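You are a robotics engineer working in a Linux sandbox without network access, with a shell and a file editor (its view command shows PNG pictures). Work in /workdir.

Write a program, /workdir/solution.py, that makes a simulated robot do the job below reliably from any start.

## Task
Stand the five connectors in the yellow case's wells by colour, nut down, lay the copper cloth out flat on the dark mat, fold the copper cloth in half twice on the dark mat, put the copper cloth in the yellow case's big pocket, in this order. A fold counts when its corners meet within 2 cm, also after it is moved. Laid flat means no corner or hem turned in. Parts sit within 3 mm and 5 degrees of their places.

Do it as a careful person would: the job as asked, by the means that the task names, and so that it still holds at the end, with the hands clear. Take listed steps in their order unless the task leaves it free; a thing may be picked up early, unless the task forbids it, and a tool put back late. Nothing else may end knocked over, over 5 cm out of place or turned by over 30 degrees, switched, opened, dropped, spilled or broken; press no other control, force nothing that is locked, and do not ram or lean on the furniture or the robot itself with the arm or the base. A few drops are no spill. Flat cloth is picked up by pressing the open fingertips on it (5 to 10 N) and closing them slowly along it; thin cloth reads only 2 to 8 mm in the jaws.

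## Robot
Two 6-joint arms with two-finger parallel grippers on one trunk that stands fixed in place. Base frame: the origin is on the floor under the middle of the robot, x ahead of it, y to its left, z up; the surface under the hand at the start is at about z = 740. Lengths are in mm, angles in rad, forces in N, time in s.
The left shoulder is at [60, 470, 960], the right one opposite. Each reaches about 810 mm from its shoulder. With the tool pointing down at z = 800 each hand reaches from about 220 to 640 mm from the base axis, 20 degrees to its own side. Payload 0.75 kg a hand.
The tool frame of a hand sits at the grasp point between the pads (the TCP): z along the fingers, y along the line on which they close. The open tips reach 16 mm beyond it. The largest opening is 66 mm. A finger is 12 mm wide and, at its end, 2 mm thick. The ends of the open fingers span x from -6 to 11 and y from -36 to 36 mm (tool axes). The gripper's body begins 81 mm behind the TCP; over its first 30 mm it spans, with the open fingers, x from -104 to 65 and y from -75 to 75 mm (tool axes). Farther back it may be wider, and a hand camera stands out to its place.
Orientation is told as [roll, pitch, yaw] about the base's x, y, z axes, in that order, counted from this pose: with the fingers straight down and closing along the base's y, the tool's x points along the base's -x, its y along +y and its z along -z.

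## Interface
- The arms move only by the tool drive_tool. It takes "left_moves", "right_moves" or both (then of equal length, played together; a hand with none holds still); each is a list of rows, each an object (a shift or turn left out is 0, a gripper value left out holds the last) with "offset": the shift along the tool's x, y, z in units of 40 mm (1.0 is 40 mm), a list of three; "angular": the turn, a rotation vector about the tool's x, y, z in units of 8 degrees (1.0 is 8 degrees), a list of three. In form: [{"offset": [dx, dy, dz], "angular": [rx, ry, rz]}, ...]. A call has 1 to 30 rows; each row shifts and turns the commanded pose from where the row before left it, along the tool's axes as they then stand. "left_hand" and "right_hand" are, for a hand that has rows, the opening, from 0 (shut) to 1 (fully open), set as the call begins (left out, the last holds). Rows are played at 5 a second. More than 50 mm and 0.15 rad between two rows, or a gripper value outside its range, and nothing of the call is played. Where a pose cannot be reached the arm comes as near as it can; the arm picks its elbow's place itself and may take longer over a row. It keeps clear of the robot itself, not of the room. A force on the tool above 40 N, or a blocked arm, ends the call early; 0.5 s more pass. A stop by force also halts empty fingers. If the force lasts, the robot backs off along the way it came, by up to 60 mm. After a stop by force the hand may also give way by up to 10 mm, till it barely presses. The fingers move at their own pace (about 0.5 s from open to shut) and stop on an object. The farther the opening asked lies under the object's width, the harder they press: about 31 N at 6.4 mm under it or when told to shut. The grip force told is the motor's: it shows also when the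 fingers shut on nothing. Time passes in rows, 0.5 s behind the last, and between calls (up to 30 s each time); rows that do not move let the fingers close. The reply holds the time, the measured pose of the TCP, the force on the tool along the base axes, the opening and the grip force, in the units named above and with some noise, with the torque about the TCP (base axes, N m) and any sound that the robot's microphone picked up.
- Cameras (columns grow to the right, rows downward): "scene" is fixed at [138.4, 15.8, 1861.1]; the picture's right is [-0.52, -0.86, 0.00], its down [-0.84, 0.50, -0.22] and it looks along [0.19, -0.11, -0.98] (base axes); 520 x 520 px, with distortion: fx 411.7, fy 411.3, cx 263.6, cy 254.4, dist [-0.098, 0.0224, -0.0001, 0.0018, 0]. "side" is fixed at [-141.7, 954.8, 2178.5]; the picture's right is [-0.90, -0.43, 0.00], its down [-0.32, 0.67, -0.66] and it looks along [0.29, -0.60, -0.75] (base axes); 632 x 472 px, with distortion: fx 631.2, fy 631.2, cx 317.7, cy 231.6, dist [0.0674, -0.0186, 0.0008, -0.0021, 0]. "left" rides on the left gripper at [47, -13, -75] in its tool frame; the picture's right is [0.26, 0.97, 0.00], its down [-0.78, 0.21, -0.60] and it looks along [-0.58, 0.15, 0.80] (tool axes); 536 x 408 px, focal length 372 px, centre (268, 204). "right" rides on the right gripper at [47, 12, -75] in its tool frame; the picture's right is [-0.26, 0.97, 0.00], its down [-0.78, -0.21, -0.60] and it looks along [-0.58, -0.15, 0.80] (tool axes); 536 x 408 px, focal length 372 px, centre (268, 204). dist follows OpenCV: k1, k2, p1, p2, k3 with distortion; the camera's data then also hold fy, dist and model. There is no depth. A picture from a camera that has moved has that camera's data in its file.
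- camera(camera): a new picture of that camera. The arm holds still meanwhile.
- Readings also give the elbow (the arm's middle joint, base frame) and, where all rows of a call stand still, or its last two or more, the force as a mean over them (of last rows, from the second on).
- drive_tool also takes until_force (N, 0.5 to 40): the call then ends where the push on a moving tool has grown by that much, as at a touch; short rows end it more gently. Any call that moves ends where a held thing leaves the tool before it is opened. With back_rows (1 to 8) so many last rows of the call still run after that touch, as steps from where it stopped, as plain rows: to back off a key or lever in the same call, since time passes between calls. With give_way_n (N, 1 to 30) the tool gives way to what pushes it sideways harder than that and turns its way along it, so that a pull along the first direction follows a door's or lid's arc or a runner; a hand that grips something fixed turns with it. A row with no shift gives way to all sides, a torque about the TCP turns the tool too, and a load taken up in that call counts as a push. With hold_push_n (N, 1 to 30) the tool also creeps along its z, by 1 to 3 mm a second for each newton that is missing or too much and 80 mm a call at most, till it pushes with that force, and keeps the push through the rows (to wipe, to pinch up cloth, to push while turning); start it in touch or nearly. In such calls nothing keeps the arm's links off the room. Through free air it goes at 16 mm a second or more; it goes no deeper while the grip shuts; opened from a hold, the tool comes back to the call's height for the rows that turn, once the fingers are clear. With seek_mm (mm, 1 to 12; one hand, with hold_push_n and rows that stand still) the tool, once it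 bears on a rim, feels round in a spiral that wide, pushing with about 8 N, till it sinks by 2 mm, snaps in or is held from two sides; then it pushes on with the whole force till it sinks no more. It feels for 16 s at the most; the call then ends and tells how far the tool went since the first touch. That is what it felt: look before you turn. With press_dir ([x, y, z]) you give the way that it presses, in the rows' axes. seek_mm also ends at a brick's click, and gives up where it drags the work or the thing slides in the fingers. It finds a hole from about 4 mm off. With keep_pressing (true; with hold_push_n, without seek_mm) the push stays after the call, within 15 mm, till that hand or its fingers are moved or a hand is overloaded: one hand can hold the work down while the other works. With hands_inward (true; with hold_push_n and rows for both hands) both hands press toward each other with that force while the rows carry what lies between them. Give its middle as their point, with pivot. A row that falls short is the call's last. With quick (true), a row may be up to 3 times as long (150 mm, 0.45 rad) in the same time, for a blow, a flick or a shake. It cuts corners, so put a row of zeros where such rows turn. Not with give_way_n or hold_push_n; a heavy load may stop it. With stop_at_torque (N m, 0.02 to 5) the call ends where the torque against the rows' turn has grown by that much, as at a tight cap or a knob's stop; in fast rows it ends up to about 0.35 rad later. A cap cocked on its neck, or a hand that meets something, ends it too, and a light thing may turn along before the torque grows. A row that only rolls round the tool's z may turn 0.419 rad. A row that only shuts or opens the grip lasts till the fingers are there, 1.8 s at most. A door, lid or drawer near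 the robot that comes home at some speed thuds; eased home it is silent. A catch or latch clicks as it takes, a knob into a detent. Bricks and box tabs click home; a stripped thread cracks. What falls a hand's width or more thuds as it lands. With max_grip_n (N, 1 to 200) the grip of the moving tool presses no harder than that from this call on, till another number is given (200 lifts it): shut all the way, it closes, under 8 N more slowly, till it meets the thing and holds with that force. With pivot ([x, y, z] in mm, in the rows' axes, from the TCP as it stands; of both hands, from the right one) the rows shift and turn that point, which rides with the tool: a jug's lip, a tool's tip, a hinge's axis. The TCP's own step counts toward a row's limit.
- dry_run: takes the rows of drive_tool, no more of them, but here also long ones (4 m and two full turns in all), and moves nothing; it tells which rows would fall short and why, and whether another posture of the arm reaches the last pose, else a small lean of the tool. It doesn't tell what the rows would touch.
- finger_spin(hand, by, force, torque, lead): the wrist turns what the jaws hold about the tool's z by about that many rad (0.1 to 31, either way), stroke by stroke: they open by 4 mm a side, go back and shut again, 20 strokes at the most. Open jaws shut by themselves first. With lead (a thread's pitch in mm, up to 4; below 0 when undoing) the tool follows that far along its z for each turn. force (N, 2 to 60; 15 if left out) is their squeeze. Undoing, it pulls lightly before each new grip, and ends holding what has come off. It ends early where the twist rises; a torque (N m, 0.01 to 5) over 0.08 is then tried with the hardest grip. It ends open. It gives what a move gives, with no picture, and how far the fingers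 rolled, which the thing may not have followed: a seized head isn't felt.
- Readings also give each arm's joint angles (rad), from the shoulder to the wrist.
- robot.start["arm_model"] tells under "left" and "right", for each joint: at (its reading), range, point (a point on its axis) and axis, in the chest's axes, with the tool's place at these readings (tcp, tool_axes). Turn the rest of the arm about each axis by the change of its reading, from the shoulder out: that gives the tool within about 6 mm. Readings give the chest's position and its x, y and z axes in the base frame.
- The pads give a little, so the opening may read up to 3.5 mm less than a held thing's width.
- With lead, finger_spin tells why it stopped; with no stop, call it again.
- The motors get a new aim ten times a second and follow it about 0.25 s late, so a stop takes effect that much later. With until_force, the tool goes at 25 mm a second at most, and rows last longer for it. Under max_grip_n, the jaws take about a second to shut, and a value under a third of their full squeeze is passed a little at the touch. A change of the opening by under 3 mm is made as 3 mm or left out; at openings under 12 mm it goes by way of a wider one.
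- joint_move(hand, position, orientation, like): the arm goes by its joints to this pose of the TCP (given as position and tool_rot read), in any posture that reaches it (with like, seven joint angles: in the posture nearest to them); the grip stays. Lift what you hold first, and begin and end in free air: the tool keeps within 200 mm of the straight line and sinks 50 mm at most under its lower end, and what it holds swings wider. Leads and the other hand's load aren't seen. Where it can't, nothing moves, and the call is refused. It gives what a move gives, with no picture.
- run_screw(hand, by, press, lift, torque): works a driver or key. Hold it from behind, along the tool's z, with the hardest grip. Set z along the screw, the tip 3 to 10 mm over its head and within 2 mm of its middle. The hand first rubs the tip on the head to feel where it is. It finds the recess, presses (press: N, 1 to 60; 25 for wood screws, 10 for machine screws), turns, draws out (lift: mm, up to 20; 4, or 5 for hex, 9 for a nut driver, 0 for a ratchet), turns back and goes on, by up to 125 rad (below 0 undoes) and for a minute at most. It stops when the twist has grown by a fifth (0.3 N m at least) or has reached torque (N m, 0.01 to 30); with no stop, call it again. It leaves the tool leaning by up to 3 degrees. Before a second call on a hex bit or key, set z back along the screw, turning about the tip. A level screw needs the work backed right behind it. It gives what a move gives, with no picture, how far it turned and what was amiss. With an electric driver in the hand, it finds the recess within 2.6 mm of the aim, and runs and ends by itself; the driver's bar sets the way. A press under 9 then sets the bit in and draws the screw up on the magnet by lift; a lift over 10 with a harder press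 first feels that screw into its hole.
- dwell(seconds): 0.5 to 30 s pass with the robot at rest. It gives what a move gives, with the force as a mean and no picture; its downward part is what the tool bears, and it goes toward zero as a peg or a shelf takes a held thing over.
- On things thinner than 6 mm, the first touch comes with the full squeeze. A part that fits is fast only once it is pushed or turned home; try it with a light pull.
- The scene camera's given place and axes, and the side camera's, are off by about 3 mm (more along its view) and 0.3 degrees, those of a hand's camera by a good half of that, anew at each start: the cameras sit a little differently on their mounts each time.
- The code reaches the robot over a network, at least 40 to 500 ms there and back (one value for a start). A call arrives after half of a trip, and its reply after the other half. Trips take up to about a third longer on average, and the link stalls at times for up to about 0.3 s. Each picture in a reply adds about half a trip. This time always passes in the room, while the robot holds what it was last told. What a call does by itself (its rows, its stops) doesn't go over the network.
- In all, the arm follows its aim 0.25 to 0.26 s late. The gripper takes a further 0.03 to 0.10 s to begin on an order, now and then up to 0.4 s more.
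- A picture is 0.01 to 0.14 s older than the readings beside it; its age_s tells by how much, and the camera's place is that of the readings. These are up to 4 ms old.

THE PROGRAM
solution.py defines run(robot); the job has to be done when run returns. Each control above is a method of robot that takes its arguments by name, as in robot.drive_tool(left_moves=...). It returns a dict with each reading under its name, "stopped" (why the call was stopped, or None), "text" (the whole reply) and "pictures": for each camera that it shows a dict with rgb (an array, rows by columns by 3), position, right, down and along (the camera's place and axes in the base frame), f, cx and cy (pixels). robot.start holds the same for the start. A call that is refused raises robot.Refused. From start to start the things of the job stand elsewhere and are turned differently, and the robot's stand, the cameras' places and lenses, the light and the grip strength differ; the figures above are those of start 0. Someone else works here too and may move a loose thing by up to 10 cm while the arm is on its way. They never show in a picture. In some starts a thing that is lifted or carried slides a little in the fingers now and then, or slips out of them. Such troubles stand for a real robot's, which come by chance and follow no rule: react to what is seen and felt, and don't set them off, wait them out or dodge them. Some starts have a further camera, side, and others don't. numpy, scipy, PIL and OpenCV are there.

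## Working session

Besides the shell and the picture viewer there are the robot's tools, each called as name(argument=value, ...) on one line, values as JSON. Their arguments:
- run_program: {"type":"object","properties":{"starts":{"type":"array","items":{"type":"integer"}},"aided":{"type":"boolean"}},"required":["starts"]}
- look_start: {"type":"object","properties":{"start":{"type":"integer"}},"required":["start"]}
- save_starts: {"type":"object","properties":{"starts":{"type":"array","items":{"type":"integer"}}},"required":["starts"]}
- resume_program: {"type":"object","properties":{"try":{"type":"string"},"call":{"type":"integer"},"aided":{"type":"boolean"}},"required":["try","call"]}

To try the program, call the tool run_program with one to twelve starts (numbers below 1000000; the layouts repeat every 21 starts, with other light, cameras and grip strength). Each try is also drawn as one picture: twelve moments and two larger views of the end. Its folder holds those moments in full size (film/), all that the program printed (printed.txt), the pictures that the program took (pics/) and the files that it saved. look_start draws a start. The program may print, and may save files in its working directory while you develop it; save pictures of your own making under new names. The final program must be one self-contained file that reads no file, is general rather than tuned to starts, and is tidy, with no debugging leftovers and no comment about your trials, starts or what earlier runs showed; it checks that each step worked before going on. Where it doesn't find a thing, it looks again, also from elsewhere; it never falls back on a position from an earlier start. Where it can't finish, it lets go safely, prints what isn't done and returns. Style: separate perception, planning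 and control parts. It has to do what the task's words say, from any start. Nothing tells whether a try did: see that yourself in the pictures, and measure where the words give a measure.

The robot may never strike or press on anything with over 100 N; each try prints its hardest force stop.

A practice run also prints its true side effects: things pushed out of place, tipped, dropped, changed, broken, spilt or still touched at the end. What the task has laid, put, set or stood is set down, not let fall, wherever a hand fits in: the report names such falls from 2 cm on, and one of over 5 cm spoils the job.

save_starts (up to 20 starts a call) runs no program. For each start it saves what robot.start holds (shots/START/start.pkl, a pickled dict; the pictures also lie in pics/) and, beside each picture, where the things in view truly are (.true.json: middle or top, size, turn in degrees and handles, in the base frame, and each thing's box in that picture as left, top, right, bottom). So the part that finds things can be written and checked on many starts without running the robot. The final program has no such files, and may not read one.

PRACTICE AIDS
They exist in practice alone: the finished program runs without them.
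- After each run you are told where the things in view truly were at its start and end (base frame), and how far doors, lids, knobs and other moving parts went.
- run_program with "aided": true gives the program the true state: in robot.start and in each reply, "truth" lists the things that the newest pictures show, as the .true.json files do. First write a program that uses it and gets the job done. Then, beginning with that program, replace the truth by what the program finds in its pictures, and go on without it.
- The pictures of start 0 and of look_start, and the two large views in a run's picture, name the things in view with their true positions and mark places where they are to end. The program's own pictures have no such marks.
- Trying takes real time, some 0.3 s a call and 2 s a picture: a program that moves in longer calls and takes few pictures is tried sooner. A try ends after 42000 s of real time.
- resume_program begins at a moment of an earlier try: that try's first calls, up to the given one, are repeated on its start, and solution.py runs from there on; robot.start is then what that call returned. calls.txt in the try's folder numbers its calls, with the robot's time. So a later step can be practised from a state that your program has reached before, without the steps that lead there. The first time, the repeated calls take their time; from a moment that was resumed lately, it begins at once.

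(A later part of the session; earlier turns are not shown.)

```bash
cd /workdir; ls; wc -l src/*.py; cat src/80_cloth.py
```

```text
dev
mont.py
pics
runs
shots
solution.py
src
start0
sum.py
sum.txt
  260 src/10_geometry.py
  396 src/20_vision.py
  172 src/30_connectors.py
  179 src/35_cloth.py
   98 src/40_planning.py
  133 src/50_control.py
   77 src/60_survey.py
  188 src/70_seating.py
  374 src/80_cloth.py
 1877 total


# Pinches, one after another till one holds: opening, depth inside the edge, push, tilt.
ONE_LAYER = [(34, 11, 5, 1.5 * DEG), (44, 15, 5, 1.5 * DEG), (56, 21, 6, 1 * DEG)]
TWO_LAYERS = [(38, 12, 5, 5 * DEG), (50, 17, 6, 5 * DEG)]
FOUR_LAYERS = [(44, 15, 5, 7 * DEG), (56, 20, 6, 7 * DEG)]
SIDE = {"left": 1, "right": -1}
EASY_REACH = 700.0
BLADE = 18.0
SLOW_GRIP, FIRM_GRIP = 7.8, 25.0
SLOW_JAW_STEP = 1.65


class Hold:
    """How a hand holds a tip: its yaw and lean at the pinch, the way to its outer finger,
    and the way from the tip to the held place on the flat cloth."""

    def __init__(self, p, tip):
        self.yaw, self.lean = p[3], p[4:]
        across = way(p[3])
        self.outer = left_of(across) * np.sign(left_of(across) @ tip.outward)
        self.offset = (moved(frame_of(p), TIP * UP)[:2] - tip.xy) @ across * across - BLADE * self.outer

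    def turn_to(self, outer):
        return wrap(heading(outer) - heading(self.outer))


class Handling:
    """Takes, carries and lays the cloth."""

    def __init__(self, job):
        self.job, self.rig, self.arms = job, job.rig, job.rig.arms
        self.held = {}

    def shape(self):
        self.job.park(*HANDS)
        shape = Shape.seen_in(self.rig.look("scene"))
        if shape is None:
            raise Setback("the cloth is not to be seen")
        return shape

    def floor(self, hand, xy=None):
        """The height at which this hand meets what lies under the cloth."""
        z = MAT_Z if xy is None else support_z(xy, self.job.mat, self.job.case)
        return z + self.job.touch[HANDS.index(hand)]

    def holds(self, hand):
        return 0.9 < self.rig.gap(hand) < 20

    def tips(self, hand):
        return moved(self.rig.tool(hand), TIP * UP)

    def move(self, stations, **options):
        """Leads the hands through stations (hand: pose)."""
        stopped = self.rig.glide({hand: [station[hand] for station in stations] for hand in stations[0]}, **options)
        if stopped and stopped != OUT_OF_REACH:
            raise Setback(stopped)

    def carry(self, stations, **options):
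        self.move(stations, **options)
        if not all(self.holds(hand) for hand in stations[0]):
            raise Setback("the cloth has left the fingers")

    def hover(self, poses, gap):
        """Brings the hands to these poses from above."""
        over = {hand: self.arms[hand].reaching(p[:2], 870, p[3], p[4:]) for hand, p in poses.items()}
        near = all(norm(self.rig.pose(hand)[:2] - p[:2]) < 60 for hand, p in poses.items())
        self.move([over] * (not near) + [poses], pace=45, gaps=dict.fromkeys(poses, gap), rest=1, max_grip_n=FIRM_GRIP)

    def pinch_poses(self, spots, depth, tilt, bias=0.0, leans=None):
        poses = {hand: pinch_pose(self.arms[hand], tip, self.floor(hand, tip.xy), depth, tilt, bias,
                                  leans[hand] if leans else 0.0) for hand, tip in spots.items()}
        if any(p is None for p in poses.values()):
            raise Setback("a corner is out of reach")
        return poses

    def take(self, spots, pinches=ONE_LAYER, finders=None, **style):
        """Pinches a tip with each hand. finders tells for each hand how its camera finds the tip."""
        spots, waiting = dict(spots), list(spots)
        for gap, depth, push, tilt in pinches:
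            poses = self.pinch_poses({hand: spots[hand] for hand in waiting}, depth, tilt, **style)

            def aim(slack):
                for hand in waiting:
                    view, z = self.rig.look(hand), self.floor(hand, spots[hand].xy)
                    seen = (finders[hand] if finders else tip_near)(view, spots[hand], z, slack)
                    if seen is not None:
                        poses[hand][:2] += seen.xy - spots[hand].xy
                        spots[hand] = seen
                    elif slack > 20 and tip_near(view, spots[hand], z, 45) is None:
                        raise Setback("a corner is not where it was")

            self.hover({hand: backed(p, 50) for hand, p in poses.items()}, FULL_GAP)
            aim(24)
            self.rig.descend(poses, [34, 20], backed)
            aim(12)
            self.touch_down(poses, gap, push)
            self.held.update({hand: Hold(self.rig.pose(hand), spots[hand]) for hand in waiting})
            self.shut(waiting, push)
            waiting = [hand for hand in waiting if not self.holds(hand)]
            if not waiting:
                return spots
            self.rig.still(waiting, 1, gaps=dict.fromkeys(waiting, 20))
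            self.move([self.lift_off(waiting)], pace=15)
        raise Setback("the fingers get no hold on the cloth")

    def touch_down(self, poses, gap, push):
        """Presses the open fingertips down at these poses."""
        rig = self.rig
        for height in (12, 10, 9):
            rig.descend(poses, [height], gaps=dict.fromkeys(poses, gap))
            if all(norm(rig.pose(hand)[:2] - p[:2]) < 2.5 for hand, p in poses.items()):
                break
        rig.descend(poses, [3, -2])
        for _ in range(3):
            rig.still(poses, 4, hold_push_n=push)
            heights = {hand: rig.pose(hand)[2] - p[2] for hand, p in poses.items()}
            if max(heights.values()) < 6:
                break
        for hand, height in heights.items():
            self.job.touch[HANDS.index(hand)] += 0.3 * np.clip(height, -3, 3)

    def shut(self, hands, push):
        """Closes slowly. The hand moves so that its inner finger stands still and the outer one gathers the tip."""
        count = int(max(self.rig.gap(hand) for hand in hands) / 2 / SLOW_JAW_STEP) + 4
        rows = {}
        for hand in hands:
            inward = -np.sign(self.rig.tool(hand)[:2, 1] @ self.held[hand].outer)
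            runs = np.minimum(2 + SLOW_JAW_STEP * np.arange(1, count + 1), self.rig.gap(hand) / 2)
            rows[hand] = [np.r_[0, 0, 0, 0, inward * step, 0] for step in np.diff(runs, prepend=0)]
        shut = dict.fromkeys(hands, 0)
        self.rig.drive(rows, gaps=shut, hold_push_n=push, max_grip_n=SLOW_GRIP)
        self.rig.still(hands, 2, gaps=shut, hold_push_n=push, max_grip_n=FIRM_GRIP)

    def station(self, places, height, turns, leans=None):
        """Poses with the fingertips that high over the mat, each hand turned from its yaw at the pinch."""
        poses = {}
        for hand, xy in places.items():
            arm = self.arms[hand]
            yaw = np.clip(self.held[hand].yaw + turns[hand], arm.bearing(xy) - 2.3, arm.bearing(xy) + 2.3)
            poses[hand] = arm.reaching(xy, self.floor(hand) + height, yaw, leans[hand] if leans else (0.0, 0.0))
        return poses

    def lift_off(self, hands, height=30):
        return {hand: raised(self.rig.pose(hand), height) for hand in hands}

    def release(self, poses, gap=22):
        """Comes down to the poses, opens and rises straight, so that nothing is drawn along."""
        self.rig.descend(poses, [14, 6, 0])
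        self.rig.still(poses, 2, gaps=dict.fromkeys(poses, gap))
        self.move([self.lift_off(poses, 25), self.lift_off(poses, 55)], pace=12)

    def let_go(self):
        """Lowers whatever the hands still hold to the mat, and opens them."""
        holding = [hand for hand in HANDS if self.holds(hand)]
        places = {hand: self.tips(hand)[:2] for hand in holding}
        if any(self.tips(hand)[2] > MAT_Z + 40 for hand in holding):
            middle = np.mean(list(places.values()), 0)
            shift = np.clip((420, self.job.mat[1] / 2) - middle, -400, 400)
            turns = dict.fromkeys(holding, 0.0)
            places = {hand: xy + shift for hand, xy in places.items()}
            height = max(self.tips(hand)[2] for hand in holding) - MAT_Z
            self.rig.glide({hand: [self.station({hand: xy}, z, turns)[hand] for z in (max(height, 130), 30)]
                            for hand, xy in places.items()}, pace=20)
        self.rig.still(HANDS, 2, gaps=dict.fromkeys(HANDS, 40))


class Spreading(Handling):
    """Lays the cloth out flat, by way of a roll with a corner at each end and a triangle."""

    MOST_STEPS = 12
    MOST_DENT = 10.0

    def run(self):
        """Gives the flat cloth's shape."""
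        history = []
        for _ in range(self.MOST_STEPS):
            shape = self.shape()
            if is_square(shape) and lies_ready(shape, self.job.mat) and not shape.dents(self.MOST_DENT):
                return shape
            step, *arguments = self.next_step(shape, history)
            history.append(step)
            try:
                step(*arguments)
            except Setback:
                self.let_go()
        raise Setback("the cloth does not come to lie flat")

    def next_step(self, shape, history):
        ends = shape.ends()
        apex, height = shape.apex(ends)
        long = norm(ends[0].xy - ends[1].xy) > 385
        if is_square(shape) and lies_ready(shape, self.job.mat) and history[-2:] != [self.brush] * 2:
            return self.brush, shape.dents(self.MOST_DENT)[0], shape
        if shape.share > 0.68:
            corners = shape.corners()
            return self.lay_by_edge, best_edge(self.arms, zip(corners, corners[1:] + corners[:1]), shape), shape
        if long and height > 150:
            return self.lay_by_edge, best_edge(self.arms, [(apex, end) for end in ends], shape), shape
        if long:
            return self.stretch_diagonal, share_out(self.arms, ends)[1]
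        if history[-1:] == [self.drag_out] and shape.middle[1] > 100:
            return self.drag_out, max(ends, key=lambda tip: tip.xy[1]), shape
        return self.drag_out, best_tip(self.arms["left"], shape), shape

    def drag_out(self, tip, shape):
        """Hangs the cloth from one tip and draws it out: the far corner comes to lie at the other end."""
        tail, along = np.array([400.0, 390.0]), np.array([0.0, -1.0])
        tip = self.take({"left": tip})["left"]
        turn_by = self.turn_to("left", tip, along)

        def station(xy, height, share=1.0):
            return self.station({"left": xy}, height, {"left": share * turn_by})

        self.carry([self.lift_off(["left"]), station(shape.middle, 250, 0.5), station(tail, 475)], pace=28, rest=4)
        self.carry([station(tail + run * along, height) for run, height in ((45, 410), (230, 225), (415, 50))], pace=24)
        self.release({"left": Tip(tail + 480 * along, along)}, {"left": turn_by}, {"left": (0.0, 0.0)})

    def stretch_diagonal(self, spots):
        """Lifts two opposite corners and lays the cloth as a triangle that points to the robot."""
        spots = self.take(spots)
        outwards = {hand: np.array([0.0, SIDE[hand]]) for hand in HANDS}
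        turns = {hand: self.turn_to(hand, spots[hand], outwards[hand]) for hand in HANDS}
        y, diagonal = self.job.mat[1] / 2 + 40, CLOTH_SIDE * np.sqrt(2)

        def station(x, height, slack=-8):
            return self.station({hand: (x, y) + (diagonal / 2 - self.blades[hand] - slack) * outwards[hand]
                                 for hand in HANDS}, height, turns)

        self.carry([self.lift_off(HANDS), station(350, 180, 0), station(310, 265)], pace=24, rest=4)
        self.carry([station(335, 200), station(510, 40)], pace=20)
        self.release({hand: Tip((540, y) + (diagonal / 2 + 8) * outwards[hand], outwards[hand]) for hand in HANDS},
                     turns, {hand: -0.3 * outwards[hand] for hand in HANDS})

    def lay_by_edge(self, spots, shape):
        """Lifts two neighbouring corners, wipes the far hem open, and lays the cloth toward the robot."""
        spots = self.take(spots)
        swing = wrap(np.pi / 2 - heading(spots["left"].xy - spots["right"].xy))
        turns = {hand: swing - 1.35 * SIDE[hand] * turns_over(spots, shape) for hand in HANDS}
        middle = cloth_place(self.job.mat)
        targets = {hand: Tip(middle + (-CLOTH_SIDE / 2 - 9, SIDE[hand] * (CLOTH_SIDE / 2 + 4)), (-1, SIDE[hand]))
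                   for hand in HANDS}

        def places(run, slack=0.0):
            return {hand: tip.xy - self.blades[hand] * tip.outward + (run, -SIDE[hand] * slack)
                    for hand, tip in targets.items()}

        half_way = {hand: (spots[hand].xy + xy) / 2 for hand, xy in places(200, 8).items()}
        self.carry([self.lift_off(HANDS), self.station(half_way, 170, dict.fromkeys(HANDS, swing / 2)),
                    self.station(places(230, 3), 320, turns), self.station(places(310), 345, turns)], pace=25, rest=3)
        self.carry([self.station(places(run), height, turns) for run, height in
                    ((250, 270), (160, 215), (50, 215), (15, 345), (320, 345))], pace=25, rest=4)
        self.carry([self.station(places(run), height, turns) for run, height in ((290, 290), (150, 140), (40, 42))], pace=20)
        self.release(targets, turns)

    def brush(self, dent, shape):
        """One hand holds the cloth down; the other passes outward just above it and turns a flap back."""
        hand, other = HANDS if dent.xy[1] > shape.middle[1] else HANDS[::-1]
        arm = self.arms[hand]
        yaw = arm.bearing(dent.xy) + wrap(heading(dent.outward) - arm.bearing(dent.xy), np.pi)

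        def over(run):
            return arm.reaching(dent.xy + run * dent.outward, self.floor(hand) + 5, yaw)

        spot = shape.middle - 45 * unit(dent.xy - shape.middle) + (0, 40 * SIDE[other])
        pin = self.arms[other].reaching(spot, self.floor(other), self.arms[other].bearing(spot))
        runs = np.linspace(-dent.flaw - 25, dent.flaw + 8, 4)
        self.hover({hand: over(runs[0] - 12), other: pin}, 0)
        self.rig.descend({hand: over(runs[0] - 12), other: pin}, [25, 10])
        self.rig.still([other], 4, hold_push_n=4, keep_pressing=True)
        self.rig.descend({hand: over(runs[0] - 6)}, [3])
        for run in runs:
            self.rig.descend({hand: over(run)}, [0])
        self.move([{hand: raised(over(runs[-1]), 55), other: raised(pin, 55)}], pace=15)


def as_given(view, tip, z, slack):
    return None


class Folding(Handling):
    """Folds the flat cloth twice and puts it into the pocket."""

    # The way of a fold is a low roof, so that the half that lies still stays: share of the way, and of it as height.
    ROOF = [(0.03, 0.05), (0.25, 0.27), (0.5, 0.42), (0.72, 0.30), (0.9, 0.16)]
    SIGHT = 38.0

    def fold(self, spots, targets, pinches, finders, height, extra_leans, **style):
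        """Lays the tips at the spots on the targets. Hands whose targets are true corners take aim by them."""
        rig, targets = self.rig, dict(targets)
        normal = unit(sum(targets[hand].xy - spots[hand].xy for hand in HANDS))
        aiming = [hand for hand in HANDS if finders[hand] is corner_near]

        def poses(places, z, share=1.0):
            turns = {hand: min(1.0, 1.3 * share) * self.held[hand].turn_to(-mirrored(self.held[hand].outer, normal))
                     for hand in places}
            return self.station(places, z, turns, {hand: turned(self.held[hand].lean, turns[hand])
                                                   + extra_leans(share)[hand] for hand in places})

        def ends(hands=HANDS):
            return {hand: targets[hand].xy + mirrored(self.held[hand].offset, normal) for hand in hands}

        def sight(hand, view, slack):
            return tip_near(view, targets[hand], self.floor(hand), slack)

        planned = self.pinch_poses(spots, pinches[0][1], pinches[0][3], **style)
        self.held = {hand: Hold(planned[hand], spots[hand]) for hand in HANDS}
        self.hover(poses(ends(aiming), self.SIGHT), FULL_GAP)
        marks = {}
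        for hand in aiming:
            view = rig.look(hand)
            targets[hand] = corner_near(view, targets[hand], self.floor(hand), 24) or targets[hand]
            marks[hand] = sight(hand, view, 30)
        self.take(spots, pinches, finders, **style)

        starts = {hand: self.tips(hand)[:2] for hand in HANDS}
        span, apart = norm(sum(ends()[hand] - starts[hand] for hand in HANDS)) / 2, norm(starts["left"] - starts["right"])

        def within_reach(places):
            places = dict(places)
            for hand in set(HANDS) - set(aiming):
                while norm(places[hand] - self.arms[hand].shoulder[:2]) > EASY_REACH:
                    places[hand] = places[hand] - 3 * normal
            between = places["left"] - places["right"]
            shares = {hand: 0.5 if len(aiming) == 2 else float(hand not in aiming) for hand in HANDS}
            excess = max(0.0, norm(between) - apart - 6) * unit(between)
            return {hand: places[hand] - SIDE[hand] * shares[hand] * excess for hand in HANDS}

        def landing(z):
            places = within_reach(ends())
            return {hand: poses({hand: xy}, max(z, 0.7 * (ends()[hand] - xy) @ normal))[hand] for hand, xy in places.items()}

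        last = within_reach(ends())
        self.carry([poses({hand: starts[hand] + share * (last[hand] - starts[hand]) for hand in HANDS}, rise * span + 4, share)
                    for share, rise in self.ROOF] + [landing(self.SIGHT + 8)], pace=16)
        rig.settle(landing(self.SIGHT))
        for hand in aiming:
            seen = sight(hand, rig.look(hand), 35)
            if seen and marks[hand]:
                targets[hand] = Tip(targets[hand].xy + seen.xy - marks[hand].xy, targets[hand].outward)
        self.targets = targets
        self.release(landing(height))

    def fold_once(self, shape):
        """Lays the far half on the near half."""
        near_right, far_right, far_left, near_left = corner_tips(shape.frame())
        self.fold({"left": far_left, "right": far_right}, {"left": near_left, "right": near_right}, ONE_LAYER,
                  dict.fromkeys(HANDS, corner_near), 11, lambda share: dict.fromkeys(HANDS, 0.0))

    def fold_again(self, shape):
        """Lays the left half on the right half. The hands lean apart to make room for each other."""
        near_right, far_right, far_left, near_left = corner_tips(shape.frame())
        along = unit(far_left.xy - far_right.xy)
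        far_left.outward, far_right.outward = (unit(side * along - 0.42 * left_of(along)) for side in (1, -1))
        self.fold({"left": far_left, "right": near_left}, {"left": far_right, "right": near_right}, TWO_LAYERS,
                  {"left": as_given, "right": corner_near}, 15,
                  lambda share: {"left": min(1.0, 4 * share) * np.array([0.05, -0.45]),
                                 "right": min(1.0, 2 * share) * np.array([0.0, 0.45])},
                  leans={"left": -0.18, "right": 0.24})

    def stow(self, shape):
        """Takes the packet by its four corners and lays it along a diagonal of the pocket."""
        stack = self.take({"right": corner_tips(shape.frame())[0]}, FOUR_LAYERS, {"right": corner_near}, bias=0.6)["right"]
        middle, along = placed(self.job.case, POCKET_MIDDLE), way(self.job.case[2] + 0.75 * np.pi)
        turn_by = self.held["right"].turn_to(along)

        def station(xy, height, share=1.0):
            return self.station({"right": xy}, height, {"right": share * turn_by})

        self.carry([self.lift_off(["right"]), station((stack.xy + shape.middle) / 2, 115, 0), station(shape.middle, 200, 0),
                    station(shape.middle + (50, 0), 270, 0.3), station(middle + (40, 40), 270), station(middle - 115 * along, 250)],
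                   pace=22, rest=4)
        self.carry([station(middle + run * along, height) for run, height in ((-115, 190), (-70, 160), (-10, 110), (60, 55), (92, 38))], pace=14)
        self.release(station(middle + 98 * along, 14))
```

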